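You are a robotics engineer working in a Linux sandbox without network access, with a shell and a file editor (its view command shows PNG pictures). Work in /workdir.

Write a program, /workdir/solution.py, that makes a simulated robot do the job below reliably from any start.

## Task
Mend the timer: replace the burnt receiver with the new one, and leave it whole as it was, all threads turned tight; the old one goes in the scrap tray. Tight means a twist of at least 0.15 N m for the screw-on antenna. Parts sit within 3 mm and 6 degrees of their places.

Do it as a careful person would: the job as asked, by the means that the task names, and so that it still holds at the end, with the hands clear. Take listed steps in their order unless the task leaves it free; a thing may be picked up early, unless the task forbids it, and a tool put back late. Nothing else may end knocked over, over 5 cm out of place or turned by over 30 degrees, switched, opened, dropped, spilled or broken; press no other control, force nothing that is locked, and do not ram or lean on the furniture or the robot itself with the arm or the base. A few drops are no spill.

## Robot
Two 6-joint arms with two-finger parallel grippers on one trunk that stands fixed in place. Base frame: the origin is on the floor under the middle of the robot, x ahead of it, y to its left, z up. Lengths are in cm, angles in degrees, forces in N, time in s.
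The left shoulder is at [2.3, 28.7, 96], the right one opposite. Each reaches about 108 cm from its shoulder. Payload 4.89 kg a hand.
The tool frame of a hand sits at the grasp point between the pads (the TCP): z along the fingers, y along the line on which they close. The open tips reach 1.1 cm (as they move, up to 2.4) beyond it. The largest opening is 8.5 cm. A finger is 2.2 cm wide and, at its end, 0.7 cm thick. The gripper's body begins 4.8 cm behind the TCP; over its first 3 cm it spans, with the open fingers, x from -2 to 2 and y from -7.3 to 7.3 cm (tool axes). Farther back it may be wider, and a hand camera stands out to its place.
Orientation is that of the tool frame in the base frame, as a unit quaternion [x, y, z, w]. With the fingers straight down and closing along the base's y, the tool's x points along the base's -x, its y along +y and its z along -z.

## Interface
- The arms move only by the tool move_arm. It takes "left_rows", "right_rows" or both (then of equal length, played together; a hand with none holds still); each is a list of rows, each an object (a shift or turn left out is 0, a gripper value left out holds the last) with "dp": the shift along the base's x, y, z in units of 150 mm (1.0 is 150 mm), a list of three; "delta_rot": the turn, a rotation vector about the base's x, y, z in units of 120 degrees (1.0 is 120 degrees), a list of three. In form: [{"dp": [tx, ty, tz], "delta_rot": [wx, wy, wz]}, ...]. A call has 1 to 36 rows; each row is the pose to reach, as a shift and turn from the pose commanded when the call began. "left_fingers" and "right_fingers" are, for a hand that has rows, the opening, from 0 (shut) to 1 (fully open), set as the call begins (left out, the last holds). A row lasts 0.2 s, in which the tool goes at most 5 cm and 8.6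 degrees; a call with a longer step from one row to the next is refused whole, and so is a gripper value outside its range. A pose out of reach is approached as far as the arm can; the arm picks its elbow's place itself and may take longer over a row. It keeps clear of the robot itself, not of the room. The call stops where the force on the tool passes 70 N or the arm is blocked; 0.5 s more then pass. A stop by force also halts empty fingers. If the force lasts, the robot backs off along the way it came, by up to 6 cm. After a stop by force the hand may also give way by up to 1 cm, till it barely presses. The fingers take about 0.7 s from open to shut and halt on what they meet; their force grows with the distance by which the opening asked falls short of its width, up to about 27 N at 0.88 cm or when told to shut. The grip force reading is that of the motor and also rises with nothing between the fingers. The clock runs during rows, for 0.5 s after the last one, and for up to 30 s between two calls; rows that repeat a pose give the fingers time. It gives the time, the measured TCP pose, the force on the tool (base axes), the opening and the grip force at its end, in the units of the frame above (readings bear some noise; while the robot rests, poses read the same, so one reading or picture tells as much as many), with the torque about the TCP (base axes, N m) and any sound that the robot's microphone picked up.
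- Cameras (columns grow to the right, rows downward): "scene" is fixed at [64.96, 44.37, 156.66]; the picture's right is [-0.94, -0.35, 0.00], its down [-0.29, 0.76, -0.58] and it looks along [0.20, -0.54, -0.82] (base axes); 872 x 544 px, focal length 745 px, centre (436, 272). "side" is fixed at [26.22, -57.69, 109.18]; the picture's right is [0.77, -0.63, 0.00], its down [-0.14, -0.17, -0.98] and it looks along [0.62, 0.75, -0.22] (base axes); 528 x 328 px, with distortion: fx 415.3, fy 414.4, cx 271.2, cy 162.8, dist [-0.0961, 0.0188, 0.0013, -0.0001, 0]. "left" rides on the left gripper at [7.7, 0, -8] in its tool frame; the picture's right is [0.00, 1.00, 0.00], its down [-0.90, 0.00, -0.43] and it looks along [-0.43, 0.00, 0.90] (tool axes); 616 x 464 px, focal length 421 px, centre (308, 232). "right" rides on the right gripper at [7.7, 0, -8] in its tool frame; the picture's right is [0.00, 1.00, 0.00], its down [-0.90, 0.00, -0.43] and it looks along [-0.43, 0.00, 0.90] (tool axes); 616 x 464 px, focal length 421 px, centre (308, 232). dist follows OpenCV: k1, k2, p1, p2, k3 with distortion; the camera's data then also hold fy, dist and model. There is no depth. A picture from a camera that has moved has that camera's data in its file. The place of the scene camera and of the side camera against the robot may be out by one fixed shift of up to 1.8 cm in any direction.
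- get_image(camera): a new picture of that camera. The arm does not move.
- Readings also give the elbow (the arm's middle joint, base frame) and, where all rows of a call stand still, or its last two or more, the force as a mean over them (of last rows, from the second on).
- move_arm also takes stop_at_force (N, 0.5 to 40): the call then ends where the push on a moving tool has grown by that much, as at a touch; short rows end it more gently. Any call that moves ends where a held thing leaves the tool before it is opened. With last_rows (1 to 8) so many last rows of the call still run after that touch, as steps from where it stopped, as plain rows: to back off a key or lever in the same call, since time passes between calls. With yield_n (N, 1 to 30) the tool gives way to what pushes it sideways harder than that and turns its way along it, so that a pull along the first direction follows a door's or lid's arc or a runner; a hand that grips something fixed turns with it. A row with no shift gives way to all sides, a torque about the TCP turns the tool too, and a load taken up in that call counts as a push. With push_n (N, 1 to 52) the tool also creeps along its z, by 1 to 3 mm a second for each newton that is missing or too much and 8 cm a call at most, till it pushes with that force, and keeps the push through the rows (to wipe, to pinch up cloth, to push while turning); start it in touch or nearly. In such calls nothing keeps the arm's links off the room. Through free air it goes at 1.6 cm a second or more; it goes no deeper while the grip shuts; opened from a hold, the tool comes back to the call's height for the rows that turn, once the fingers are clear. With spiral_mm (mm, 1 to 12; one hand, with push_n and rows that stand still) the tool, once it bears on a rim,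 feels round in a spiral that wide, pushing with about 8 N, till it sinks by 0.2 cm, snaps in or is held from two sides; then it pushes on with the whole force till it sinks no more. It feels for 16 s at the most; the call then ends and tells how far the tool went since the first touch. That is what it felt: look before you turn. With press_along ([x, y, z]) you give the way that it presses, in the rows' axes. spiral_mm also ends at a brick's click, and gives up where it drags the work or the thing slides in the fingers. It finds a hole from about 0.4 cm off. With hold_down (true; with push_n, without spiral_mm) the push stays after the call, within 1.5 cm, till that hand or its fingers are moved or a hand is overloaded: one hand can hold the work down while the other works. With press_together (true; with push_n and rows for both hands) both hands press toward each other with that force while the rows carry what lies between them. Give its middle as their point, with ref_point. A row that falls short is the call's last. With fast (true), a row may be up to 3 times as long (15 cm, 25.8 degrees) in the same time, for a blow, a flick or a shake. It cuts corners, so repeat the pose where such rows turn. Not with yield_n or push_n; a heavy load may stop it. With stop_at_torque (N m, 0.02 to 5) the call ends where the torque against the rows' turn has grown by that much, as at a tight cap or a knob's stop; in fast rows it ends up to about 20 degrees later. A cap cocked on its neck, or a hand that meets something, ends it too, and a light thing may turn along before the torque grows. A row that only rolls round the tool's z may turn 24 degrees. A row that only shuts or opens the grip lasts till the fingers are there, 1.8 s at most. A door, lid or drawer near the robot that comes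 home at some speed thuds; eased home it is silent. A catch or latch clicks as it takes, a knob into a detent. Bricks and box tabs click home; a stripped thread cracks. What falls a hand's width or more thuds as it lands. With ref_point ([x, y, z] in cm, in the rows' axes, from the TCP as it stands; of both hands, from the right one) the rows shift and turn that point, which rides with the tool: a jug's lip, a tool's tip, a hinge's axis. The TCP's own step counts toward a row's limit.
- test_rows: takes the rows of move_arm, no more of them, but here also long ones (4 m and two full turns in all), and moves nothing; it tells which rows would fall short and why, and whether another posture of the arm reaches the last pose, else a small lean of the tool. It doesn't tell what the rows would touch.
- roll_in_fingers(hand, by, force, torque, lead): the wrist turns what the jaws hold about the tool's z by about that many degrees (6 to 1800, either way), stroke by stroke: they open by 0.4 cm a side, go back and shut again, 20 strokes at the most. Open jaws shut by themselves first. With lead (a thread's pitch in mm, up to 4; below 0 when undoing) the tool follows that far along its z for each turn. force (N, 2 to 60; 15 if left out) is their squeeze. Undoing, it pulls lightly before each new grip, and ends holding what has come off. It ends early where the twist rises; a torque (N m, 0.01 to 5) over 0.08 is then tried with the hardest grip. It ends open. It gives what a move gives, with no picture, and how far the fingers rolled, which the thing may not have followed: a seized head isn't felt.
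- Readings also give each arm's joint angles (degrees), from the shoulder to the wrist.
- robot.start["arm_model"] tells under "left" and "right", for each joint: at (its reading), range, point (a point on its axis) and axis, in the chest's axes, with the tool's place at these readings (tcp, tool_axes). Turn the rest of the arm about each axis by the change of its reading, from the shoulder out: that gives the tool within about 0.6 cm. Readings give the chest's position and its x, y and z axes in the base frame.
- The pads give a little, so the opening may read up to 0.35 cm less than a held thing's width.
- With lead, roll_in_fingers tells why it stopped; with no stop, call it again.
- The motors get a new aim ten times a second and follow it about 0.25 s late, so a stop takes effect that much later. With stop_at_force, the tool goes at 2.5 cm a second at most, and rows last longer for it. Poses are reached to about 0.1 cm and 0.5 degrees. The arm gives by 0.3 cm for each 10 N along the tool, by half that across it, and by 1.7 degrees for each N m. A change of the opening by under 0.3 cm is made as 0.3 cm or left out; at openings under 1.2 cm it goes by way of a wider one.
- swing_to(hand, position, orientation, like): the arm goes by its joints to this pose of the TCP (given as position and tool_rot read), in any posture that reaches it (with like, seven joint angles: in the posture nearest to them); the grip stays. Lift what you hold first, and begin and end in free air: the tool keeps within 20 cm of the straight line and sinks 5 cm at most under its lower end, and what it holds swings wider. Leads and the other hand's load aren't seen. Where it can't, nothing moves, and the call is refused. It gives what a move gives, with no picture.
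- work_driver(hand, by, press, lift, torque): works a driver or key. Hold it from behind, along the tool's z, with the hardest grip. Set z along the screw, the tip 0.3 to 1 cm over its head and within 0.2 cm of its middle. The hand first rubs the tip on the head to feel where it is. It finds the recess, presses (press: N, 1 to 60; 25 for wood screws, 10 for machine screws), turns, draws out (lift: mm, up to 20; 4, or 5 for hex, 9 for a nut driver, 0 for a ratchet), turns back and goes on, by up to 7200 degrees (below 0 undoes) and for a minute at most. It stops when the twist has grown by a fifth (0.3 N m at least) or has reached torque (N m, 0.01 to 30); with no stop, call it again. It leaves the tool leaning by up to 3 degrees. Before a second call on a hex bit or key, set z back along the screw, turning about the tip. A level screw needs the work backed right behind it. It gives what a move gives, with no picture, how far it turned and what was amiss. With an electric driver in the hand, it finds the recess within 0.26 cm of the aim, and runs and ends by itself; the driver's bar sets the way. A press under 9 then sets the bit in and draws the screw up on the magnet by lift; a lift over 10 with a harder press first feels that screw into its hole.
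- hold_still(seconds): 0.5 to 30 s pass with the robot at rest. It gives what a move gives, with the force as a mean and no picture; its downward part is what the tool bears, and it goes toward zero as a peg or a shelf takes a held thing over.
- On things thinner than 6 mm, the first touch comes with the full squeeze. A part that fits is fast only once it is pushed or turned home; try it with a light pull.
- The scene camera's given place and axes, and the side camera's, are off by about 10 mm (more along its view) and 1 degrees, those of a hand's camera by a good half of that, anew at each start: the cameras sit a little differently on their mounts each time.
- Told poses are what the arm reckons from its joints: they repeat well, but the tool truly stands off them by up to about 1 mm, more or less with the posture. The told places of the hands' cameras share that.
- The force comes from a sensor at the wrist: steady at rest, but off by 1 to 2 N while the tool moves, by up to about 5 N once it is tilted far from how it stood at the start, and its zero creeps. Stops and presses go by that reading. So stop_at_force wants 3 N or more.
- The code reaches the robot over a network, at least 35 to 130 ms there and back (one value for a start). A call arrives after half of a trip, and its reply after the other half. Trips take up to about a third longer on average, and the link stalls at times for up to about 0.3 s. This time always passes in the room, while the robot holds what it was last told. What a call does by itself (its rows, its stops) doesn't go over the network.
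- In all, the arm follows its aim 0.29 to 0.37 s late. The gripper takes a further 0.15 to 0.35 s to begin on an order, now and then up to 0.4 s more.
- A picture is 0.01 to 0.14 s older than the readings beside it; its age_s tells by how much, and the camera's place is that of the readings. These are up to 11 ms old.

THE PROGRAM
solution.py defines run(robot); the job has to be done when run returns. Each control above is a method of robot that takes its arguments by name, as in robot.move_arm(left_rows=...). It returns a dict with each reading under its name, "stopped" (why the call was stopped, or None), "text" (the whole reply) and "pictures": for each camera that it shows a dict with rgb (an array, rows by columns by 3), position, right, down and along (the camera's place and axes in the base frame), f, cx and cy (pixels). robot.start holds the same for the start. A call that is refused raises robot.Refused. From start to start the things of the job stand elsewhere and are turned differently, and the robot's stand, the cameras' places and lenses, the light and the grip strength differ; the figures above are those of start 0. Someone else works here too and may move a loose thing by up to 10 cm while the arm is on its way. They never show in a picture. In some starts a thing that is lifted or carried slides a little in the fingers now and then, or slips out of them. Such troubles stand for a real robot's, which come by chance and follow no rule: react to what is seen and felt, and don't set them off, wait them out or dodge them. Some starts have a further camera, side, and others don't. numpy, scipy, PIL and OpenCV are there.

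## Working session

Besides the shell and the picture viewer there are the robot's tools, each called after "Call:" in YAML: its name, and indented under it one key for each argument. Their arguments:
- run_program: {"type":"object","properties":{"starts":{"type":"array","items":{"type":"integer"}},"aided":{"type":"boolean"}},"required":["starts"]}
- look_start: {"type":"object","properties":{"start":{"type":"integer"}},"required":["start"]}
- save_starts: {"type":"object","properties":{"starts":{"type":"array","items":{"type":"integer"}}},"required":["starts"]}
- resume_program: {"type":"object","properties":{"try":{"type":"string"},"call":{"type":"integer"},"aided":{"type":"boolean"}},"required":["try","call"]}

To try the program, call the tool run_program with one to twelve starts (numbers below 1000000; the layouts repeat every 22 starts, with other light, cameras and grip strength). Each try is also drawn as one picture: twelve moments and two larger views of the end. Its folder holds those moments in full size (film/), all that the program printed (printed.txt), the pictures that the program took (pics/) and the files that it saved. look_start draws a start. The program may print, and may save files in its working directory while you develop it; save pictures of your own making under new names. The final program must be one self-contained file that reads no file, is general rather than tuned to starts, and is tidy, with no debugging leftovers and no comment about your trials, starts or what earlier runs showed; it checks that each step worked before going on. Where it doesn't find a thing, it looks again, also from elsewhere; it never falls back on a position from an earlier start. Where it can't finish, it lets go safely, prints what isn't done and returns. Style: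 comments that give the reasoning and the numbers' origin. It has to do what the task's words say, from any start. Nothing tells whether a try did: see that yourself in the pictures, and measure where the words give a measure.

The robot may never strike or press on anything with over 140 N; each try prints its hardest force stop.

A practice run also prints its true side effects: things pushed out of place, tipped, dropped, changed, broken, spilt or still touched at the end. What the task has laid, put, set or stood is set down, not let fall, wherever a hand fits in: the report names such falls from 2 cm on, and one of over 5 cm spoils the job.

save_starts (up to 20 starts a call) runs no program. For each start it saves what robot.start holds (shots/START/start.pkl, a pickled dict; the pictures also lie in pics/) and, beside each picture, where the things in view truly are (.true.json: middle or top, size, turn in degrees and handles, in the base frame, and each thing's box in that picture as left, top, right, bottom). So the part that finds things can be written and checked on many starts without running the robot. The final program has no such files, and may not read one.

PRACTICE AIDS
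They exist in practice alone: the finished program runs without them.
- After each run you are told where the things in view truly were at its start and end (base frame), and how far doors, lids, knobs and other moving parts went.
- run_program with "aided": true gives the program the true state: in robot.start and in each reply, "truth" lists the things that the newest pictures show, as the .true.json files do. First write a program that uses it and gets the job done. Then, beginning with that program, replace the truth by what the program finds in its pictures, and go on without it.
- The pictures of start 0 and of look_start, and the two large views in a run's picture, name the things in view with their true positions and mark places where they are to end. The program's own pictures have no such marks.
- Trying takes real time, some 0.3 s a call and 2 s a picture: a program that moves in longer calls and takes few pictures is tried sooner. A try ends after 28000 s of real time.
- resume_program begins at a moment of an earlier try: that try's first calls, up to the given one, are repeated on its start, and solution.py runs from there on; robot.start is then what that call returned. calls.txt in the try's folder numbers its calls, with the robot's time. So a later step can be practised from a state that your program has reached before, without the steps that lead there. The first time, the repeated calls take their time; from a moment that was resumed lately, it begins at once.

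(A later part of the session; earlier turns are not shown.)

```bash
cd /workdir; cat dev/parts.py
```

```text
# ---------------------------------------------------------------- the parts
# Sizes are the parts' own, in cm. Each frame sits in the middle of the part's underside, z up.
def cover_shape(vents):
    """x across, y along; seven vents at either end of the top."""
    shape = Shape().box((-2.8, -7.9, 0), (2.8, 7.9, 5.2), ORANGE, gap=0.6, trim=0.3, crease=False)
    for y in np.outer([-1, 1], 3.4 + 0.6 * np.arange(7)).ravel() if vents else ():
        shape.patch([(-1.6, y - 0.085, 5.2), (1.6, y - 0.085, 5.2), (1.6, y + 0.085, 5.2), (-1.6, y + 0.085, 5.2)],
                    UP, -ORANGE, 0.8)
    return shape.done()


def card_shape(can, board):
    """x along the slot, y through the card: the metal can, the circuit board and its tongue."""
    return (Shape().box((-1.29, -0.39, 1.3), (1.29, 0.39, 3.8), can, gap=0.12, trim=0.06)
            .box((-1.49, -0.075, 0.8), (1.49, 0.075, 3.75), board, gap=0.12, trim=0.02, crease=False)
            .box((-1.1, -0.075, 0), (1.1, 0.075, 0.8), ANY, gap=0.12, trim=0.02, crease=False, skip=[(2, 1)]).done())


def sockets_shape():
    """The four beige sockets, in the timer's frame (x to the back, y along it, z = 0 on the table)."""
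    shape = Shape()
    for y in SLOTS:
        shape.box((-1.58, y - 0.47, 2.1), (1.58, y + 0.47, 2.9), unit([1, 1, 0]), gap=0.15, trim=0.05)
    return shape.done()


SLOTS = (-5.8, -2.6, 2.6, 5.8)
SEAT_COVER, SEAT_CARD, SEAT_ANTENNA, STUD_TOP, HOLDER_CARD = 1.4, 2.2, 6.6, 7.4, 0.8   # heights over the table
TRAY_FLOOR = 0.4
COVER_BOX, COVER = cover_shape(False), cover_shape(True)
CARD, BURNT = card_shape(ANY, GREEN), card_shape(DARK, DARK)
SOCKETS = sockets_shape()
# Holder and tray are rounded underneath, so their outlines begin a little above the table.
HOLDER = Shape().box((-2.79, -2.79, 0.14), (2.79, 2.79, 0.51), DARK, gap=0.3, trim=0.3, crease=False).done()
TRAY = Shape().box((-3.98, -4.81, 0.34), (3.98, 4.81, 2.32), RED, gap=0.4, trim=0.8, crease=False).done()
# The antenna's black body on its narrower brass foot.
ANTENNA = (Shape().lathe([(1.39, 0.92), (1.39, 2.0), (1.31, 3.53), (1.02, 4.1)], DARK)
           .lathe([(1.1, 0.02), (1.1, 0.9)], BRASS).done())
LEVEL = np.eye(3)


def nearer(view, pose, by):
    return frame(unit(view.camera[:3, 3] - pose[:3, 3]) * by) @ pose


def spot_cover(view):
    """Places where a picture shows the upright cover, best first; its size tells how far away it is.

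    The leaflet's drawings of it are half its size, so they come out far below any table.
    """
    found = []
    for pixel, area in blobs(view, hued(view, 8, 40))[:6]:
        distance = view.f * np.sqrt(110 / area)          # it shows about 110 cm2 from any side
        if distance > 190:
            break
        middle = apply(view.camera, np.r_[(pixel - view.centre) / view.f, 1] * distance)
        tries = [slide(COVER_BOX, view, nearer(view, frame(middle - UP * 2.6, turn(UP, yaw)), by * distance), 3, 5)
                 for yaw in range(0, 180, 10) for by in (-0.16, -0.08, 0, 0.08, 0.16, 0.28)]
        for pose in best_of(tries, 3):
            pose, share = fit(COVER_BOX, [view], pose, [4, 4, 4, 0, 0, 6], (8, 6, 4, 3, 2))
            if share > 0.5 and pose[2, 3] > 45:
                found.append((share, pose))
    return best_of(found, 6)


def sight_cover(view, guess, reach=3.5):
    """The cover's pose from one picture. The vents repeat, so its outline has to fit first."""
    pose, = best_of(slide(COVER_BOX, view, nearer(view, guess, by), reach, 6) for by in np.linspace(-1, 1, 7) * reach)
    pose, _ = fit(COVER_BOX, [view], pose, [0.5, 0.5, 1, 2, 2, 4], (14, 10, 7, 5, 3))
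    return fit(COVER, [view], pose, [0.5, 0.5, 1, 4, 4, 4], (3, 3, 2, 2, 2))


def calibrate(arm, sightings, seat):
    """Find where the hand's camera truly sits, and where the seated cover is for this arm.

    Each sighting is a hand pose and the cover's pose in the camera's frame. The cover is level and
    stays put, so only the right mount makes all of them agree. Returns the seat and the misfit (cm).
    """
    def poses(x):
        return arm.told_mount @ step_of(x[:6]), seat @ step_of(np.r_[x[6:9], 0, 0, x[9]])

    def misfits(x):
        mount, cover = poses(x)
        rows = [x[:3] / 0.8, x[3:6] / 0.6]               # the told mount is good to 0.8 cm and 0.6 degrees
        for hand, seen in sightings:
            # From 22 cm the top is sighted to 0.04 cm and 0.25 degrees, from farther off much worse.
            off = np.linalg.inv(cover @ frame(UP * 5.2)) @ hand @ mount @ seen @ frame(UP * 5.2)
            weight = min(1, 26 / np.linalg.norm(apply(seen, UP * 5.2))) ** 4
            rows += [off[:3, 3] / 0.04 * weight, rotvec(off[:3, :3]) / 0.25 * weight]
        return np.concatenate(rows)

    solution = least_squares(misfits, np.zeros(10))
    arm.mount, cover = poses(solution.x)
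    return cover, 0.04 * np.abs(solution.fun[6:].reshape(-1, 6)[:, :3]).max()


class Thing:
    """A loose thing: how it looks, how it can lie, and where it was last seen."""

    def __init__(self, name, shape, mask, area, blur, stances, grips=(), rise=0.0, pull=0.0, period=180):
        self.name, self.shape, self.mask, self.area, self.blur = name, shape, mask, area, blur
        self.stances, self.period = stances, period
        self.grips, self.rise, self.pull = grips, rise, pull     # it is lifted straight by `rise`, with at most `pull` N
        self.pose, self.known = None, False

    middle = property(lambda self: apply(self.pose, self.shape.middle))

    def detect(self, view, floor, where=lambda p: True):
        """(share, pose) for each patch of its colour and size, taken to lie on a floor at this height."""
        found = []
        for pixel, count in blobs(view, self.mask(view))[:25]:
            spot = view.hit(pixel, floor + self.shape.middle[2] / 2)
            area = count * (np.linalg.norm(spot - view.camera[:3, 3]) / view.f) ** 2
            if not (self.area[0] < area < self.area[1] and where(spot)):
                continue
            tries = [slide(self.shape, view, frame([*spot[:2], floor], turn(UP, yaw)) @ stance, 2.2, self.blur, LEVEL[:2])
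                     for stance in self.stances for yaw in range(0, 360 if stance[2, 2] < 0.5 else self.period, 10)]
            fits = [fit(self.shape, [view], pose, [0.5, 0.5, 0, 0, 0, 8], (self.blur + 2, 4, 3, 2, 2), axes=LEVEL)
                    for pose in best_of(tries, 4)]
            found.append(max(fits, key=lambda pair: pair[1])[::-1])
        return sorted(found, key=lambda pair: -pair[0])


class TableMap:
    """Which parts of the table top round the timer were seen to be bare, in cells of 0.25 cm."""

    def __init__(self, timer, views):
        self.timer, self.grid = timer, np.arange(-40, 40, 0.25)
        cells = np.stack(np.meshgrid(self.grid, self.grid, [0.0], indexing="ij"), -1)[:, :, 0]
        # The strips before and behind the timer are mostly bare; from there the even surface is followed
        # until an edge ends it: a thing, the leaflet or the table's rim.
        seed = (np.abs(np.abs(cells[..., 0]) - 5) < 1) & (np.abs(cells[..., 1]) < 9)
        self.bare = np.zeros(seed.shape, bool)
        for view in views + views:
            uv = view.project(apply(timer, cells))
            shown = sample(np.pad(view.open_sight()[3:-3, 3:-3], 3).astype(np.uint8) * 255, uv) > 250
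            colour = np.log(cv2.GaussianBlur(sample(view.smooth, uv), (0, 0), 0.8) + 10)
            grey = np.ptp(colour, axis=2) < 0.35
            even = np.hypot(*np.gradient(colour, axis=(0, 1))).max(2) < 0.025
            regions, _ = ndimage.label(shown & grey & even)
            overlap = np.bincount(regions[(seed & (cells[..., 0] < 0)) | self.bare], minlength=regions.max() + 1)
            overlap[0] = 0
            self.bare |= overlap[regions] > max(60, overlap.max() / 4)
        # Specks and scratches under about 1 cm across are no obstacles.
        holes, _ = ndimage.label(~self.bare)
        self.bare |= np.bincount(holes.ravel())[holes] < 40
        self.clear = ndimage.distance_transform_edt(self.bare) * 0.25
        # The bare table ends at the leaflet's foot; things before it only ever make it seem nearer.
        along = np.flatnonzero(np.abs(self.grid) < 16)
        ends = np.where(self.bare[:, along], self.grid[:, None], -40).max(0)
        lines = [(slope, np.percentile(ends - slope * self.grid[along], 80)) for slope in np.linspace(-0.4, 0.4, 41)]
        self.leaflet = max(lines, key=lambda line: np.sum(np.abs(ends - line[0] * self.grid[along] - line[1]) < 0.5))

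    def into_leaflet(self, points):
        """How far points lie behind the leaflet's face, which leans back by nearly 30 degrees."""
        x, y, z = np.moveaxis(apply(np.linalg.inv(self.timer), points), -1, 0)
        return x - self.leaflet[0] * y - self.leaflet[1] - 0.5 * z

    def room(self, points):
        """How far each point is from anything but bare table."""
        index = np.round((apply(np.linalg.inv(self.timer), points)[..., :2] - self.grid[0]) / 0.25).astype(int)
        index = np.clip(index, 0, len(self.grid) - 1)
        return self.clear[index[..., 0], index[..., 1]]


# ---------------------------------------------------------------- grips
# pose: the tool in the thing's frame; width: what the shut fingers should read; cost: how much it is disliked.
Grip = namedtuple("Grip", "pose opening width cost")


def grip_at(point, R, back, opening, width, cost):
    """A grip whose TCP lies `back` cm short of the point."""
    return Grip(frame(np.array(point) - R[:, 2] * back, R), opening, width, cost)


def edge_grip(R):
    """By the card's edges, for one that lies flat: the pads end 0.15 cm short of its lower face."""
    lift = -np.sign(R[1, 2]) * (1.1 * abs(R[1, 0]) - 0.25)
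    return grip_at([0, lift, 2.0], R, tip_depth(3.0), 4.2, 2.95, 25)


# Across the cover's middle. Leaning the other way would bring the camera too near its top.
COVER_GRIPS = [grip_at([0, 0, 4.1], tool(yaw, tilt), 0, 8.0, 5.6, -tilt / 2)
               for yaw in (90, -90) for tilt in (0, -10, -20, -30)]
# By the card's faces, with the tips just past the can's middle. Opened wider than 1.45 cm, or leaning less than
# 22 degrees, a finger's shoulder would meet the stud beside the inner slots. The other grips are for a fallen card.
CARD_GRIPS = ([grip_at([0, 0, 2.6], tool(yaw, tilt), 1.95, 1.45, 0.8, (tilt - 22) / 2 if tilt > 0 else 15)
               for yaw in (0, 180) for tilt in (22, 28, 35, 45, 90, 135, 180, -35, -45, -90, -135)]
              + [edge_grip(tool(yaw, tilt)) for yaw in (90, -90) for tilt in (35, 45, 90, -35, -45, -90)])
# Down the antenna's axis, the tips 0.35 cm over its foot; for a fallen one, aslant with the tips past its axis.
ANTENNA_GRIP = grip_at([0, 0, 2.7], tool(0), 0, 4.6, 2.75, 0)
ANTENNA_GRIPS = ([grip_at([0, 0, 2.7], tool(yaw), 0, 4.6, 2.75, 0) for yaw in range(0, 360, 45)]
                 + [grip_at([0, 0, 2.1], tool(yaw, tilt), 1.9, 4.6, 2.75, 20)
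                    for yaw in (0, 180) for tilt in (35, 45, 90, 135, 180, -35, -45, -90, -135)])


def things():
    flat, on_side, on_top = turn([1, 0, 0], 90), turn([0, 1, 0], 90), turn([1, 0, 0], 180)
    lying = [CARD.resting(R) for R in (flat, flat.T, on_side, on_side.T, on_top)]
    upright = [np.eye(4)]
    # A seated receiver pops out at about 8 N; the cover has to rise past the stud.
    return (Thing("antenna", ANTENNA, blackish, (2.5, 30), 4, upright + [ANTENNA.resting(R) for R in (on_side, on_top)],
                  ANTENNA_GRIPS, rise=1.2, pull=8),
            Thing("cover", COVER_BOX, lambda view: hued(view, 8, 40), (25, 260), 6, upright,
                  COVER_GRIPS, rise=STUD_TOP - SEAT_COVER + 0.8, pull=15),
            Thing("burnt receiver", BURNT, blackish, (1, 30), 2.5, lying, CARD_GRIPS, rise=1.6, pull=30),
            Thing("new receiver", CARD, lambda view: hued(view, 90, 175, 0.3), (0.08, 6), 2.5, lying,
                  CARD_GRIPS, rise=1.6, pull=30),
            Thing("holder", HOLDER, blackish, (10, 60), 4, upright, period=90),
            Thing("scrap tray", TRAY, lambda view: hued(view, -30, 8), (25, 180), 6, upright))
```

```bash
cd /workdir; sed -n 1,380p dev/job.py
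```

```text
# ---------------------------------------------------------------- room
def hand_boxes(opening):
    """Fingers, gripper body, wrist, camera and cable plug in the tool frame."""
    rest = [((-2, -7.3, -7.8), (2, 7.3, -4.8)), ((-4.2, -4.5, -24), (4.2, 4.5, -7.8)),
            ((4, -2, -12), (10, 2, -7.2)), ((-7, -2.5, -13), (-3, 2.5, -8.5))]
    return finger_boxes(opening) + [(np.array(low, float), np.array(high, float)) for low, high in rest]


def skin(low, high, gap=0.5):
    """Points on the top and the sides of a box."""
    x, y, z = np.meshgrid(*(np.linspace(a, b, 2 + int((b - a) / gap)) for a, b in zip(low, high)), indexing="ij")
    outer = np.ones(x.shape, bool)
    outer[1:-1, 1:-1, :-1] = False
    return np.c_[x[outer], y[outer], z[outer]]


TIMER_SKIN = np.concatenate([skin((-2.8, -7.9, 0), (2.8, 7.9, 2.1)), skin((-1.2, -10.2, 0), (1.2, 10.2, 0.5)),
                             skin((-0.3, -0.3, 2.1), (0.3, 0.3, STUD_TOP))])
# The good receivers count as wider than they are, so that no pad rubs along their edges.
GOOD_SKIN = skin(CARD.low - [0.45, 0, 0], CARD.high + [0.45, 0, 0])
TRAY_SKIN = skin(TRAY.low, TRAY.high)
TRAY_SKIN[(np.abs(TRAY_SKIN[:, :2]) < TRAY.high[:2] - 0.55).all(1), 2] = TRAY_FLOOR


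def near(a, b, within):
    """Whether two poses have their feet this close together and their axes within 8 degrees."""
    return np.linalg.norm((a - b)[:3, 3]) < within and a[:3, 2] @ b[:3, 2] > 0.99


def spun(places, stances=(np.eye(4),), step=30):
    """(cost, pose) for each stance at each (cost, place), turned every way."""
    return [(cost, place @ frame([0, 0, 0], turn(UP, yaw)) @ stance)
            for cost, place in places for stance in stances for yaw in range(0, 360, step)]


# ---------------------------------------------------------------- the job
class Job:
    def __init__(self, robot):
        self.robot = robot
        readings = dict(robot.start)
        self.arms = [Arm(robot, name, readings) for name in ("left", "right")]
        # An idle hand waits before its own shoulder, a little under its first height.
        self.homes = {arm: frame([arm.base[0] + 46, arm.base[1] * 0.8, arm.p[2] - 5], DOWN) for arm in self.arms}
        self.able = []                      # the arms that reach the timer and whose cameras are calibrated
        self.things = self.antenna, self.cover, self.burnt, self.card, self.holder, self.tray = things()
        self.timer = self.map = self.slot = None

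    table = property(lambda self: self.timer[2, 3])
    facing = property(lambda self: heading(self.timer[:3, 0]))

    def on_timer(self, arm, height, along=0.0):
        return (arm.timer if arm else self.timer) @ frame([0, along, height])

    def socket(self, arm=None):
        return self.on_timer(arm, SEAT_CARD, self.slot)

    def holding(self, thing):
        return next((arm for arm in self.arms if arm.held is thing), None)

    def standing(self, but=None):
        """The things whose places are known and that no hand holds."""
        return [thing for thing in self.things if thing.known and thing is not but and not self.holding(thing)]

    # ------------------------------------------------------------ getting about
    def over(self, arm, pose):
        """The pose raised till hand and load pass 1.3 cm over the timer and all else."""
        top = max([self.table + STUD_TOP] + [apply(thing.pose, thing.shape.at)[:, 2].max() for thing in self.standing()])
        points = np.concatenate([corners(*box) for box in hand_boxes(0)]
                                + ([apply(arm.hold, arm.held.shape.at)] if arm.held else []))
        return arm.leaned(raised(pose, max(0, top + 1.3 - apply(pose, points)[:, 2].min())))

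    def rise_clear(self, arm):
        if self.timer is not None and self.over(arm, arm.aim)[2, 3] > arm.aim_p[2] + 0.3:
            arm.go(self.over(arm, arm.aim), step=2.5, rest=0)

    def send_home(self, arm):
        if np.linalg.norm(arm.aim_p - self.homes[arm][:3, 3]) > 1:
            self.rise_clear(arm)
            arm.go(self.homes[arm], step=4, rest=0)

    def travel(self, arm, pose, opening=None):
        """Up, across and down to a pose, with the other arm out of the way."""
        for other in self.arms:
            if other is not arm:
                self.send_home(other)
        far = np.linalg.norm(pose[:2, 3] - arm.aim_p[:2]) > 1.5 or np.linalg.norm(rotvec(pose[:3, :3] @ arm.aim_R.T)) > 20
        if opening:
            self.rise_clear(arm)                         # there is no room to open the fingers among the receivers
        via = [self.over(arm, end) for end in (arm.aim, pose) if far and self.over(arm, end)[2, 3] > end[2, 3] + 0.3]
        if not arm.go(*via, pose, step=2.5 if arm.held else 4, opening=opening):
            raise Astray(f"the {arm.name} arm was stopped on its way")

    def viewpoint(self, arm, target, yaw, tilt, distance):
        """The hand's pose for a picture of a point, with the point a little above the picture's middle."""
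        R = tool(yaw, tilt)
        eye = target - R @ arm.mount[:3, :3] @ unit([0, -0.08, 1]) * distance
        return arm.leaned(frame(eye - R @ arm.mount[:3, 3], R), target, 1.0)

    def look(self, arm, target, yaw=0, tilt=0, distance=22):
        """A picture of a point, from farther off if the hand would come too near to something."""
        for extra in range(0, 21, 2):
            pose = self.viewpoint(arm, target, self.facing + yaw, tilt, distance + extra)
            if self.overlap(arm, pose, 8.5, self.obstacles()) < (-4 if arm.held else -1.5):
                break
        self.travel(arm, pose, None if arm.held else 8.5)
        return arm.picture()

    def nearest_arm(self, point):
        return max(self.able, key=lambda arm: arm.slack(frame(point + UP * 10, DOWN)))

    # ------------------------------------------------------------ what is in the way
    def good_cards(self, arm=None):
        return [self.on_timer(arm, SEAT_CARD, y) for y in SLOTS if y != self.slot]

    def obstacles(self, but=None):
        points = [apply(self.timer, TIMER_SKIN)] + [apply(pose, GOOD_SKIN) for pose in self.good_cards()]
        points += [apply(thing.pose, TRAY_SKIN if thing is self.tray else skin(thing.shape.low, thing.shape.high))
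                   for thing in self.standing(but)]
        return np.concatenate(points)

    def overlap(self, arm, pose, opening, obstacles):
        """How deep the hand at this pose would be in the table, the leaflet or an obstacle; below 0 it is clear."""
        boxes = np.array(hand_boxes(opening))
        points = apply(pose, np.where(corners([0, 0, 0], [1, 1, 1])[:, None], boxes[:, 1], boxes[:, 0]).reshape(-1, 3))
        wrist = arm.wrist_joints(pose)                   # the wrist's housings are about 6 cm in radius
        depths = [self.table - points[:, 2].min(), self.table + 6 - wrist[:, 2].min()]
        if self.map:
            depths += [self.map.into_leaflet(points).max(), self.map.into_leaflet(wrist).max() + 6]
        close = apply(np.linalg.inv(pose), obstacles)
        close = close[(np.abs(close - [1.5, 0, -10]) < [13, 12, 17]).all(1)][:, None]
        if len(close):
            depths.append(np.minimum(close - boxes[:, 0], boxes[:, 1] - close).min(2).max())
        return max(depths)

    def hardship(self, arm, thing, pose, grip, obstacles, limit=np.inf):
        """A cost for coming in to a thing at this pose, holding it and lifting it; inf if it can't be done
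        for less than the limit."""
        pose = pose @ grip.pose
        if pose[2, 2] > -0.5 or limit <= 0:
            return np.inf
        slack = min(arm.slack(pose), arm.slack(raised(pose, thing.rise)))
        twist = abs(arm.twist(pose[:3, 3], pose[:3, :3]))
        cost, overlap = 6 * max(0, 3 - slack) + 0.02 * twist, -0.1
        if slack < -0.3 or twist > 165 or cost >= limit:
            return np.inf
        for back, opening in ((0, grip.opening), (0, grip.width), (4, grip.opening)):
            overlap = max(overlap, self.overlap(arm, pose @ frame([0, 0, -back]), opening, obstacles))
            if overlap > 0.35 or cost + 25 * (overlap + 0.1) >= limit:
                return np.inf
        return cost + 25 * (overlap + 0.1)

    def choose(self, arm, thing, grip, goals, obstacles, limit=np.inf):
        """The easiest (cost, pose) among the (cost, pose) goals for a thing held this way."""
        best = (np.inf, None)
        for extra, goal in sorted(goals, key=lambda option: option[0]):
            if extra < limit:
                cost = extra + self.hardship(arm, thing, goal, grip, obstacles, limit - extra)
                if cost < limit:
                    limit, best = cost, (cost, goal)
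        return best

    def plan(self, thing, grips, goals):
        """The easiest (arm, grip) for taking a thing from where it is to one of the goals."""
        obstacles, limit, best = self.obstacles(thing), np.inf, (None, None)
        for grip in grips:
            for arm in self.able:
                cost = grip.cost + self.hardship(arm, thing, thing.pose, grip, obstacles, limit - grip.cost)
                if cost < limit:
                    cost += self.choose(arm, thing, grip, goals, obstacles, limit - cost)[0]
                if cost < limit:
                    limit, best = cost, (arm, grip)
        return best

    def free_spots(self, thing, half_length, wanted, count=12, reserved=np.zeros((0, 3))):
        """(cost, pose) for bare places near the timer, parallel to it, with `wanted` cm round the thing's axis."""
        grid = np.stack(np.meshgrid(np.arange(-24, 4.0), np.arange(-28, 29.0), [0.0]), -1).reshape(-1, 3)
        axis = apply(self.timer, grid[:, None] + np.outer(np.linspace(-half_length, half_length, 5), [0, 1, 0]))
        taken = cKDTree(np.r_[self.obstacles(thing), reserved][:, :2])
        room = np.minimum(self.map.room(axis), taken.query(axis[..., :2])[0]).min(1)
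        cost = 8 * np.maximum(0, wanted - room) + 0.3 * np.linalg.norm(grid, axis=1)
        cost[room < wanted - 3] = np.inf
        spots = []
        while len(spots) < count and np.isfinite(cost.min()):
            k = cost.argmin()
            spots.append((cost[k], self.timer @ frame(grid[k])))
            cost[np.linalg.norm(grid - grid[k], axis=1) < 3] = np.inf
        if not spots:
            raise Failed(f"there is no free place for the {thing.name}")
        return spots

    # ------------------------------------------------------------ finding things
    def hiding(self, but, arm):
        """What may stand between a camera and the thing it looks at."""
        return ([(thing.shape, thing.pose) for thing in self.things if thing.known and thing not in (but, self.tray)]
                + [(CARD, pose) for pose in self.good_cards(arm)])

    def cover_guesses(self):
        """Where the cover may be: by the fixed cameras, then with the arms aside, then by the hands' cameras."""
        pictures = self.robot.start["pictures"]
        fixed = [name for name in ("scene", "side") if name in pictures]
        for name in fixed:
            yield from spot_cover(View(pictures[name]))[:1]
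        for arm in self.arms:
            self.send_home(arm)
        for name in fixed:
            yield from spot_cover(View(self.robot.get_image(camera=name)["pictures"][name]))[:2]
        for arm in self.arms:
            for yaw in (0, -40, 40):
                arm.go(frame(self.homes[arm][:3, 3] + UP * 5, tool(yaw, 15)))
                yield from spot_cover(arm.picture())[:2]
            self.send_home(arm)

    def survey(self, arm, sides):
        """Close pictures from all round, which calibrate this arm's camera, and wide ones of the table on the
        given sides (1 is left). Returns them, or none if they don't show the cover about where it was thought."""
        seat, views, sightings = self.on_timer(None, SEAT_COVER), [], []
        top = apply(seat, UP * 5.2)
        wide = [(apply(self.timer, [-4, 13 * side, 0]), 0, 0, 42) for side in sides]
        close = [(top, -65 * sides[0], 12, 22), (top, 0, 32, 21), (top, 45 * sides[0], 5, 24), (top, 0, 3, 23)]
        arm.mount, misfit = arm.told_mount, np.inf
        for target, yaw, tilt, distance in wide[:1] + close + wide[1:]:
            if sightings and distance < 40:
                target = apply(seat, UP * 5.2)
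            pose = self.viewpoint(arm, target, self.facing + yaw, tilt, distance)
            if arm.slack(pose) < 0.5 or pose[2, 2] > -0.65:
                continue
            if not views:
                # Until a hand's camera has confirmed the place, the hand stays above all that stands on the table.
                pose = arm.leaned(raised(pose, max(0, self.homes[arm][2, 3] - pose[2, 3])), target, 1.0)
            self.travel(arm, pose, 8.5)
            views.append(arm.picture())
            seen, share = sight_cover(views[-1], seat, 2.0 if sightings else 5.0)
            if share > 0.7:
                sightings.append((views[-1].hand, np.linalg.inv(views[-1].camera) @ seen))
                seat, misfit = calibrate(arm, sightings, seat)
            elif not sightings:
                return []
        if len(sightings) < 3 or misfit > 0.25:
            return []
        arm.timer = raised(seat, -SEAT_COVER)
        return views

    def find_timer(self):
        self.able = []
        for seat in self.cover_guesses():
            # The timer's x points to its back, away from the robot.
            if seat[:3, 0] @ seat[:3, 3] < 0:
                seat = seat @ frame([0, 0, 0], turn(UP, 180))
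            self.timer, views = raised(seat, -SEAT_COVER), []
            self.antenna.pose, self.antenna.known = self.on_timer(None, SEAT_ANTENNA), True
            arms = [arm for arm in self.arms if arm.slack(frame(seat[:3, 3] + UP * 8, DOWN)) > -6]
            for arm in arms:
                side = 1 if arm.name == "left" else -1
                seen = self.survey(arm, [side] if len(arms) == 2 else [side, -side])
                if seen:
                    views += seen
                    self.able.append(arm)
                    self.timer = arm.timer
            if self.able:
                break
            self.timer, self.antenna.known = None, False
        else:
            raise Failed("the timer was not found")
        self.cover.pose, self.cover.known = self.on_timer(None, SEAT_COVER), True
        self.antenna.pose = self.on_timer(None, SEAT_ANTENNA)
        self.map = TableMap(self.timer, views)
        for thing in (self.tray, self.holder):
            found = [hit for view in views if view.camera[2, 3] > self.table + 30
                     for hit in thing.detect(view, self.table, self.on_table)]
            if found:
                thing.pose = best_of(found)[0]
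                thing.known = max(share for share, _ in found) > 0.6

    def on_table(self, point):
        """Whether a point lies on this table, before the leaflet and not on the timer."""
        x, y, _ = apply(np.linalg.inv(self.timer), point)
        return -26 < x and abs(y) < 33 and self.map.into_leaflet(point) < 1.5 and not (abs(x) < 2.8 and abs(y) < 7.9)

    def track(self, arm, thing, view, least=0.55):
        """Measure a thing anew where it was last seen. A receiver is placed more exactly by what holds it."""
        if thing is self.burnt and near(thing.pose, self.socket(), 0.5):
            self.measure_board(arm, [view])
            thing.pose = self.socket(arm)
        elif thing is self.card and self.holder.known and near(thing.pose, raised(self.holder.pose, HOLDER_CARD), 0.5):
            thing.pose, thing.known = None, False
            self.track(arm, self.holder, view)
            thing.pose, thing.known = raised(self.holder.pose, HOLDER_CARD), True
        else:
            starts = [thing.pose, slide(thing.shape, view, thing.pose, 0.7, thing.blur, LEVEL[:2])[1]]
            pose, share = max((fit(thing.shape, [view], start, [0.4, 0.4, 0.02, 0, 0, 4], (thing.blur + 1, 3, 2, 2),
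                                   self.hiding(thing, arm), LEVEL) for start in starts), key=lambda pair: pair[1])
            if share < least:
                thing.known = False
                raise Astray(f"the {thing.name} is not where it was")
            thing.pose = pose

    def need(self, thing):
        if thing is self.card and thing.pose is None:
            self.find_in_holder()
        if not thing.known:
            self.find(thing)

    def find_in_holder(self):
        holder = self.holder
        self.need(holder)
        arm = self.nearest_arm(holder.middle)
        view = self.look(arm, holder.middle + UP * 2, 25, 0, 20)
        self.track(arm, holder, view)
        # The holder is square: the card in it tells which way its slot runs.
        poses = [holder.pose @ frame([0, 0, 0], turn(UP, yaw)) for yaw in (0, 90)]
        shares = [fit(CARD, [view], raised(pose, HOLDER_CARD), [0.15, 0.15, 0.1, 2, 2, 2], (4, 3, 2))[1] for pose in poses]
        holder.pose = poses[int(np.argmax(shares))]
        self.card.pose, self.card.known = raised(holder.pose, HOLDER_CARD), max(shares) > 0.5

    def leads(self, thing):
        """Points where a thing may be: where it was last, then what wide views show, nearest that place first."""
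        centre = self.timer[:3, 3] if thing.pose is None else np.r_[thing.middle[:2], self.table]
        if thing.pose is not None:
            yield centre + UP
        places = [centre] + [apply(self.timer, [x, y, 0]) for x in (-11, 1) for y in (-20, 0, 20)]
        for place in sorted(places, key=lambda place: np.linalg.norm(place - centre)):
            view = self.look(self.nearest_arm(place), place, 0, -5, 32)
            for share, pose in thing.detect(view, self.table, self.on_table)[:3]:
                if share > 0.4:
                    yield apply(pose, thing.shape.middle)

    def find(self, thing):
        """Follow the leads till a close look confirms one."""
        for lead in self.leads(thing):
            view = self.look(self.nearest_arm(lead), lead, 30, -5, 17 + thing.shape.high[1])
            found = thing.detect(view, self.table, lambda point: np.linalg.norm((point - lead)[:2]) < 5)
            if found and found[0][0] > 0.6:
                before, thing.pose, thing.known = thing.pose, found[0][1], True
                # Of the poses that look the same, the one turned least from before is meant.
                if before is not None and thing.pose[2, 2] > 0.9:
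                    turned = heading(thing.pose[:3, 0]) - heading(before[:3, 0])
                    thing.pose = thing.pose @ frame([0, 0, 0], turn(UP, wrap(turned, thing.period) - turned))
                return
        raise Failed(f"the {thing.name} was not found")

    def measure_board(self, arm, views):
        """The sockets give the timer's place more exactly than the cover, which has 1 mm of play."""
        pose, share = fit(SOCKETS, views, arm.timer, [0.2, 0.2, 0.04, 0, 0, 0.5], (5, 3, 2, 2), self.hiding(None, arm))
        if share > 0.4:
            arm.timer = pose

    def measure_hold(self, arm):
        """See how the held thing sits. Between flat pads it can only move in their plane, and it slides mostly
        downward; the camera sees that plane edge-on, so the other ways are given little freedom."""
        thing, view = arm.held, arm.picture()
        shape = COVER if thing is self.cover else thing.shape
        y = view.hand[:3, 1]
        level = unit(np.cross(y, UP))
        axes = np.c_[level, y, np.cross(level, y)]
        tries = []
        for drop in (0, 0.35, 0.7, -0.35):
            pose, share = fit(shape, [view], frame(axes[:, 2] * -drop) @ view.hand @ arm.hold,
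                              [0.08, 0.04, 0.25, 0.4, 1.2, 0.4], (6, 4, 2, 2), axes=axes)
            tries.append((share - 0.1 * abs(drop), pose))
        if max(share for share, _ in tries) > 0.3:
            thing.pose = best_of(tries)[0]
            arm.hold = np.linalg.inv(view.hand) @ thing.pose
        return view

    # ------------------------------------------------------------ taking and putting
    def pick(self, arm, thing, grip):
        """Close in on a thing in three stages, measuring it anew at each, and grip it."""
        back = lambda by: thing.pose @ grip.pose @ frame([0, 0, -by])
        clear = 3.6 if grip.opening < 4 else thing.shape.high[2] + 1.5
        self.travel(arm, self.over(arm, back(clear)), grip.opening)
        self.track(arm, thing, arm.picture())
        if arm.aim_p[2] > back(clear)[2, 3] + 1.5:
            arm.go(arm.leaned(back(clear)), step=2)
            self.track(arm, thing, arm.picture())
        try:
            arm.steer(back(0), step=0.8, stop_at_force=5)
            self.track(arm, thing, arm.picture(), 0.45)
            off = np.linalg.norm(back(0)[:3, 3] - arm.p)
```

```bash
cd /workdir; sed -n 381,723p dev/job.py
```

```text
            if off > 0.6:
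                raise Astray(f"the fingers did not get round the {thing.name}")
            if off > 0.12:
                arm.steer(back(0), step=0.3, stop_at_force=5)
            if abs(arm.fingers(0) - grip.width + 0.15) > 0.4:
                arm.fingers(grip.opening)
                raise Astray(f"the fingers did not shut on the {thing.name}")
        except Astray:
            thing.known = False
            self.withdraw(arm, clear)
            raise
        self.take(arm, thing, grip)

    def take(self, arm, thing, grip):
        """Note what the shut fingers hold; they have squared it up between them."""
        hold = np.linalg.inv(arm.pose) @ thing.pose
        skew = np.cross(hold[:3, :3] @ grip.pose[:3, 1], [0, 1, 0])
        middle = apply(hold, thing.shape.middle)
        arm.hold = frame(middle * [1, 0, 1], Rotation.from_rotvec(skew).as_matrix()) @ frame(-middle) @ hold
        arm.held, arm.grip, arm.held_width = thing, grip, arm.width

    def withdraw(self, arm, by):
        arm.go(arm.leaned(arm.aim @ frame([0, 0, -by]), slack=0.3), step=1.5)

    def lift(self, arm, by, limit):
        """Straight up, but never pulling harder than `limit` N."""
        return arm.go(arm.leaned(raised(arm.aim, by), slack=0.05), step=0.5, rest=0, stop_at_force=limit)

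    def fetch(self, thing, grips, goals):
        """Get a thing in hand with one of the grips, such that it can go to one of the goals; returns arm and goal.

        Where no grip suits both the way it lies and a goal, it is first laid down in a way that does.
        """
        for _ in range(3):
            arm, rests = self.holding(thing), None
            if not arm:
                self.need(thing)
                arm, grip = self.plan(thing, grips, goals)
                if not arm:
                    rests = self.rests(thing, grips, goals)
                    arm, grip = self.plan(thing, thing.grips, rests)
                if not arm:
                    break
                self.pick(arm, thing, grip)
                if not self.lift(arm, thing.rise, thing.pull):
                    self.release(arm)
                    thing.known = False
                    raise Astray(f"the {thing.name} is stuck")
            goal = self.choose(arm, thing, arm.grip, goals, self.obstacles(thing))[1]
            if goal is not None and not rests:
                return arm, goal
            self.put(arm, rests or self.rests(thing, grips, goals))
        raise Failed(f"no hand can bring the {thing.name} to its place")

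    def rests(self, thing, grips, goals):
        """(cost, pose) for ways to lie on the table from which a thing can go on to a goal."""
        if thing is self.cover:
            poses = self.free_spots(thing, 5.5, 6.5)
        else:
            poses = spun(self.free_spots(thing, 0, 8, 3), thing.stances, 45)
        obstacles = self.obstacles(thing)
        ways = [(grip.cost + self.choose(arm, thing, grip, goals, obstacles)[0], arm, grip)
                for grip in grips for arm in self.able]
        rests = []
        for cost, pose in poses:
            least = np.inf
            for onward, arm, grip in sorted(ways, key=lambda way: way[0]):
                if onward < least:
                    least = min(least, onward + self.hardship(arm, thing, pose, grip, obstacles, least - onward))
            rests.append((cost + least, pose))
        return rests

    def release(self, arm):
        thing = arm.held
        arm.let_go(arm.grip.opening)
        self.withdraw(arm, thing.shape.high[2] + 1.5)

    def lower(self, arm, goal):
        """Lower the held thing till it bears on its place. False, and up again, if it bears too high."""
        aim = lambda: goal @ np.linalg.inv(arm.hold)
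        self.travel(arm, arm.leaned(raised(aim(), 5.5)))
        self.measure_hold(arm)
        arm.go(raised(aim(), -1.2), step=0.5, rest=0, stop_at_force=3.5)
        if arm.p[2] - aim()[2, 3] > 0.7:
            self.lift(arm, 2, 10)
            return False
        arm.held.pose = goal
        return True

    def put(self, arm, spots):
        """Set the held thing down on the best of the spots that proves free, and see that it stays."""
        thing = arm.held
        for _ in range(4):
            spot = self.choose(arm, thing, arm.grip, spots, self.obstacles(thing))[1]
            if spot is None:
                break
            if self.lower(arm, spot):
                self.release(arm)
                self.track(arm, thing, arm.picture())
                return
            spots = [other for other in spots if np.linalg.norm((other[1] - spot)[:3, 3]) > 6]
        raise Failed(f"there is no free place for the {thing.name}")

    # ------------------------------------------------------------ the thread
    def grip_antenna(self, arm, twist):
        """A fresh grip on the mounted antenna, upright and on the stud's axis, with the last joint at `twist`."""
        place = apply(self.on_timer(arm, SEAT_ANTENNA), ANTENNA_GRIP.pose[:3, 3])
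        arm.let_go(4.2)
        arm.roll(twist - arm.twist(arm.aim_p, arm.aim_R), by=place - arm.aim_p)
        if abs(arm.fingers(0) - ANTENNA_GRIP.width) > 0.5:
            arm.fingers(ANTENNA_GRIP.opening)
            self.withdraw(arm, 5)
            self.antenna.known = False
            raise Astray("the fingers did not shut on the antenna")

    def follows_pull(self, arm):
        """Pull by 0.3 cm, about 8 N if the thread holds. If it does, the pull is taken back."""
        before = arm.p[2]
        arm.shift(UP * 0.3)
        if arm.p[2] - before > 0.18:
            return True
        arm.shift(UP * -0.3, rest=0)
        return False

    def unscrew(self):
        """Ends with the antenna in hand. Its thread has about six turns of 1 mm; a stroke is 300 degrees."""
        antenna = self.antenna
        arm = max(self.able, key=lambda arm: arm.slack(self.on_timer(arm, SEAT_ANTENNA) @ ANTENNA_GRIP.pose))
        place = self.on_timer(arm, SEAT_ANTENNA) @ ANTENNA_GRIP.pose
        self.travel(arm, self.over(arm, place), ANTENNA_GRIP.opening)
        self.track(arm, antenna, arm.picture())
        if not arm.steer(place, step=0.8, stop_at_force=5):
            self.withdraw(arm, 5)
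            antenna.known = False
            raise Astray("the fingers did not get round the antenna")
        for _ in range(14):
            self.grip_antenna(arm, -150)
            arm.roll(300, by=UP * 0.08)
            height = arm.p[2]
            if self.follows_pull(arm):
                # The thread ends 0.5 cm over the seat.
                antenna.pose = frame([*arm.p[:2], arm.timer[2, 3] + SEAT_ANTENNA + 0.5 + arm.p[2] - height], arm.R @ DOWN)
                self.take(arm, antenna, ANTENNA_GRIP)
                if self.lift(arm, antenna.rise, antenna.pull):
                    return
        arm.let_go(ANTENNA_GRIP.opening)
        raise Failed("the antenna does not come off")

    def tighten(self, arm):
        """Strokes till the twist rises, then steps of 4 degrees (0.04 N m each) to well over the 0.15 N m asked."""
        for _ in range(14):
            self.grip_antenna(arm, 150)
            if arm.roll(-300, 15, UP * -0.08, stop_at_torque=0.12):
                continue
            if arm.twist(arm.p, arm.R) < -110:
                self.grip_antenna(arm, 0)
            twists = [0.0]
            while len(twists) < 14 and np.mean(twists[-2:]) < 0.3:     # a single reading is good to 0.05 N m
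                arm.roll(-4)
                twists.append(arm.read("moment")[2])
            if np.mean(twists[-2:]) > 0.24:
                return True
        return False

    # ------------------------------------------------------------ the steps
    def antenna_mounted(self):
        if self.holding(self.antenna):
            return False
        self.need(self.antenna)
        return near(self.antenna.pose, self.on_timer(None, SEAT_ANTENNA + 0.3), 0.7)

    def antenna_off(self):
        antenna, cover = self.antenna, self.cover
        # The cover needs the best place, so the antenna keeps off it.
        places, obstacles = self.free_spots(cover, 5.5, 6.5), self.obstacles(cover)
        _, best = min((self.choose(arm, cover, grip, places, obstacles) for arm in self.able for grip in cover.grips),
                      key=lambda option: option[0])
        if best is None:
            raise Failed("there is no free place for the cover")
        spots = spun(self.free_spots(antenna, 0, 6, reserved=apply(best, skin(COVER.low, COVER.high))), step=90)
        if self.antenna_mounted():
            self.unscrew()
        self.put(self.fetch(antenna, antenna.grips, spots)[0], spots)

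    def cover_off(self):
        spots = self.free_spots(self.cover, 5.5, 6.5)
        self.put(self.fetch(self.cover, self.cover.grips, spots)[0], spots)

    def see_board(self, arm):
        views = [self.look(arm, apply(arm.timer, UP * 3.5), yaw, tilt, 19) for yaw, tilt in ((20, -5), (0, 15))]
        self.measure_board(arm, views)
        return views

    def spot_burnt(self):
        """The burnt receiver is the one whose can is black instead of bright metal."""
        arm = self.nearest_arm(self.tray.middle if self.tray.known else self.timer[:3, 3])
        views = self.see_board(arm)
        top = corners((-0.9, -0.2, 3.8), (0.9, 0.2, 3.8), 4)
        shine = [np.median([sample(view.smooth, view.project(apply(self.on_timer(arm, SEAT_CARD, y), top))) for view in views])
                 for y in SLOTS]
        if min(shine) > 0.65 * np.median(shine):
            raise Astray("no receiver looks burnt")
        self.slot = SLOTS[int(np.argmin(shine))]
        self.burnt.pose, self.burnt.known = self.socket(arm), True

    def burnt_out(self):
        burnt, tray = self.burnt, self.tray
        self.find(tray)
        floor = raised(tray.pose, TRAY_FLOOR)
        arm, goal = self.fetch(burnt, burnt.grips, spun([(0, floor)], [np.eye(4)] + burnt.stances))
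        self.travel(arm, self.over(arm, goal @ np.linalg.inv(arm.hold)))
        self.track(arm, tray, arm.picture(), 0.4)
        if not self.lower(arm, raised(tray.pose, TRAY_FLOOR) @ np.linalg.inv(floor) @ goal):
            tray.known = False
            raise Astray("the burnt receiver did not reach the tray's floor")
        # Set on its tongue, the card tips over against the opening fingers.
        arm.let_go(max(2.6, arm.grip.opening))
        self.withdraw(arm, 6)
        burnt.known, burnt.pose = False, goal
        view = self.look(arm, tray.middle, 0, -15, 22)
        self.track(arm, tray, view)
        inside = view.project(apply(tray.pose, corners((-3.1, -3.9, 1), (3.1, 3.9, 1), 20)))
        # Even on edge the card hides 2.5 of these 48 cm2 of red.
        if np.mean(sample(tray.mask(view).astype(np.float32), inside)) > 0.96:
            raise Astray("the burnt receiver is not in the tray")

    def new_in(self):
        card = self.card
        arm, goal = self.fetch(card, card.grips, spun([(0, self.socket())], step=180))
        flip = np.linalg.inv(self.socket()) @ goal
        aim = lambda: self.socket(arm) @ flip @ np.linalg.inv(arm.hold)
        self.travel(arm, self.over(arm, aim()))
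        # The tongue meets the socket 0.7 cm over its seat.
        for height in (2.6, 1.1, 0.95):
            self.measure_board(arm, [self.measure_hold(arm)])
            arm.steer(raised(aim(), height), step=1, stop_at_force=5)
        arm.press(26, 3)
        snapped = "snap" in arm.readings.get("heard", "")
        if not snapped and arm.p[2] - aim()[2, 3] > 0.5:
            self.lift(arm, 2, 12)
            raise Astray("the new receiver did not find its socket")
        self.release(arm)
        card.pose = self.socket(arm) @ flip
        views = self.see_board(arm)
        fits = [fit(CARD, views, pose, [0.1, 0.1, 0.3, 2, 2, 1], (6, 4, 2, 2), self.hiding(card, arm)[:-3])
                for pose in [card.pose] + self.good_cards(arm)]
        card.pose, share = fits[0]
        proud = card.pose[2, 3] - np.median([pose[2, 3] for pose, _ in fits[1:]])
        card.known = share > 0.45
        if not card.known or proud > (0.25 if snapped else 0.08):
            raise Astray("the new receiver is not home")

    def cover_on(self):
        cover = self.cover
        arm, _ = self.fetch(cover, cover.grips, [(0, self.on_timer(None, SEAT_COVER))])
        aim = lambda: self.on_timer(arm, SEAT_COVER) @ np.linalg.inv(arm.hold)
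        self.travel(arm, arm.leaned(raised(aim(), cover.rise + 0.4), slack=0.05))
        self.measure_hold(arm)
        arm.steer(arm.leaned(raised(aim(), cover.rise - 0.3), slack=0.05), step=0.5)
        # Rim and stud both engage in the last 0.8 cm.
        if arm.steer(raised(aim(), 1.5), step=0.6, stop_at_force=5):
            self.measure_hold(arm)
            arm.steer(raised(aim(), 1.2), step=0.3, stop_at_force=5)
            arm.shift(UP * -1.7, step=0.3, stop_at_force=8)
            if arm.p[2] - aim()[2, 3] > 0.25:
                arm.press(10, 3)
        if arm.p[2] - aim()[2, 3] > 0.25:
            self.lift(arm, cover.rise - arm.p[2] + aim()[2, 3], cover.pull)
            raise Astray("the cover did not go down")
        self.release(arm)
        seat = self.on_timer(arm, SEAT_COVER)
        cover.pose, share = sight_cover(self.look(arm, apply(seat, UP * 5.2), 0, 3, 23), seat, 1.0)
        cover.known = share > 0.6
        ends = corners(COVER.low, COVER.high)
        if not cover.known or np.abs(apply(cover.pose, ends) - apply(seat, ends)).max() > 0.35:
            raise Astray("the cover is not seated")

    def antenna_on(self):
        antenna = self.antenna
        if self.antenna_mounted():
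            self.unscrew()
        upright = [grip for grip in antenna.grips if not grip.cost]
        arm, goal = self.fetch(antenna, upright, spun([(0, self.on_timer(None, SEAT_ANTENNA))], step=45))
        seat = frame(self.on_timer(arm, SEAT_ANTENNA)[:3, 3], goal[:3, :3])
        aim = lambda: seat @ np.linalg.inv(arm.hold)
        self.travel(arm, arm.leaned(raised(aim(), 2.2), slack=0.1))
        self.measure_hold(arm)
        arm.steer(arm.leaned(raised(aim(), 1.3), slack=0.05), step=0.5, stop_at_force=5)
        arm.steer(raised(aim(), 0.2), step=0.2, stop_at_force=4)
        arm.press(10, 5)
        arm.shift(UP * 0.1, rest=0)
        arm.roll(-60, 15, stop_at_torque=0.12)
        if self.follows_pull(arm):
            self.lift(arm, antenna.rise, antenna.pull)
            raise Astray("the antenna's thread did not catch")
        arm.let_go(4.2)
        arm.go(frame(arm.aim_p, tool(heading(-arm.aim_R[:, 0]))), rest=0)
        tight = self.tighten(arm)
        arm.let_go(ANTENNA_GRIP.opening)
        self.withdraw(arm, 5)
        views = [self.look(arm, apply(seat, UP * 2), yaw, 25, 20) for yaw in (25, -25)]
        antenna.pose, share = fit(ANTENNA, views, seat, [0.1, 0.1, 0.4, 2, 2, 0], (8, 5, 3, 2, 2))
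        antenna.known = share > 0.5
        if not (tight and antenna.known and antenna.pose[2, 3] - seat[2, 3] < 0.2):
            raise Astray("the antenna is not tight on its seat")

    def persist(self, step):
        """Each step begins from wherever its things now are, so after a mishap it is simply begun anew."""
        for _ in range(6):
            try:
                return step()
            except Astray as mishap:
                print(f"Again, since {mishap}.")
                last = mishap
        raise Failed(str(last))

    def leave(self):
        """Put down what is still in hand, and take the hands clear."""
        for arm in self.arms:
            thing = arm.held
            try:
                if thing:
                    self.put(arm, spun(self.free_spots(thing, 5.5 * (thing is self.cover), 5), thing.stances, 90))
            except (Astray, Failed) as why:
                print(f"While putting down the {thing.name}: {why}.")
            if not arm.held:
                self.send_home(arm)


def run(robot):
    job = Job(robot)
    steps = [(job.find_timer, "finding the timer"), (job.antenna_off, "unscrewing the antenna"),
             (job.cover_off, "lifting off the cover"), (job.spot_burnt, "telling which receiver is burnt"),
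             (job.burnt_out, "scrapping the burnt receiver"), (job.new_in, "plugging in the new receiver"),
             (job.cover_on, "putting the cover back"), (job.antenna_on, "screwing the antenna tight")]
    try:
        while steps:
            job.persist(steps[0][0])
            steps.pop(0)
        print("The timer is mended.")
    except (Failed, robot.Refused) as why:
        print(f"Stopped, since {why}. Not done: {', '.join(name for _, name in steps)}.")
    job.leave()
```

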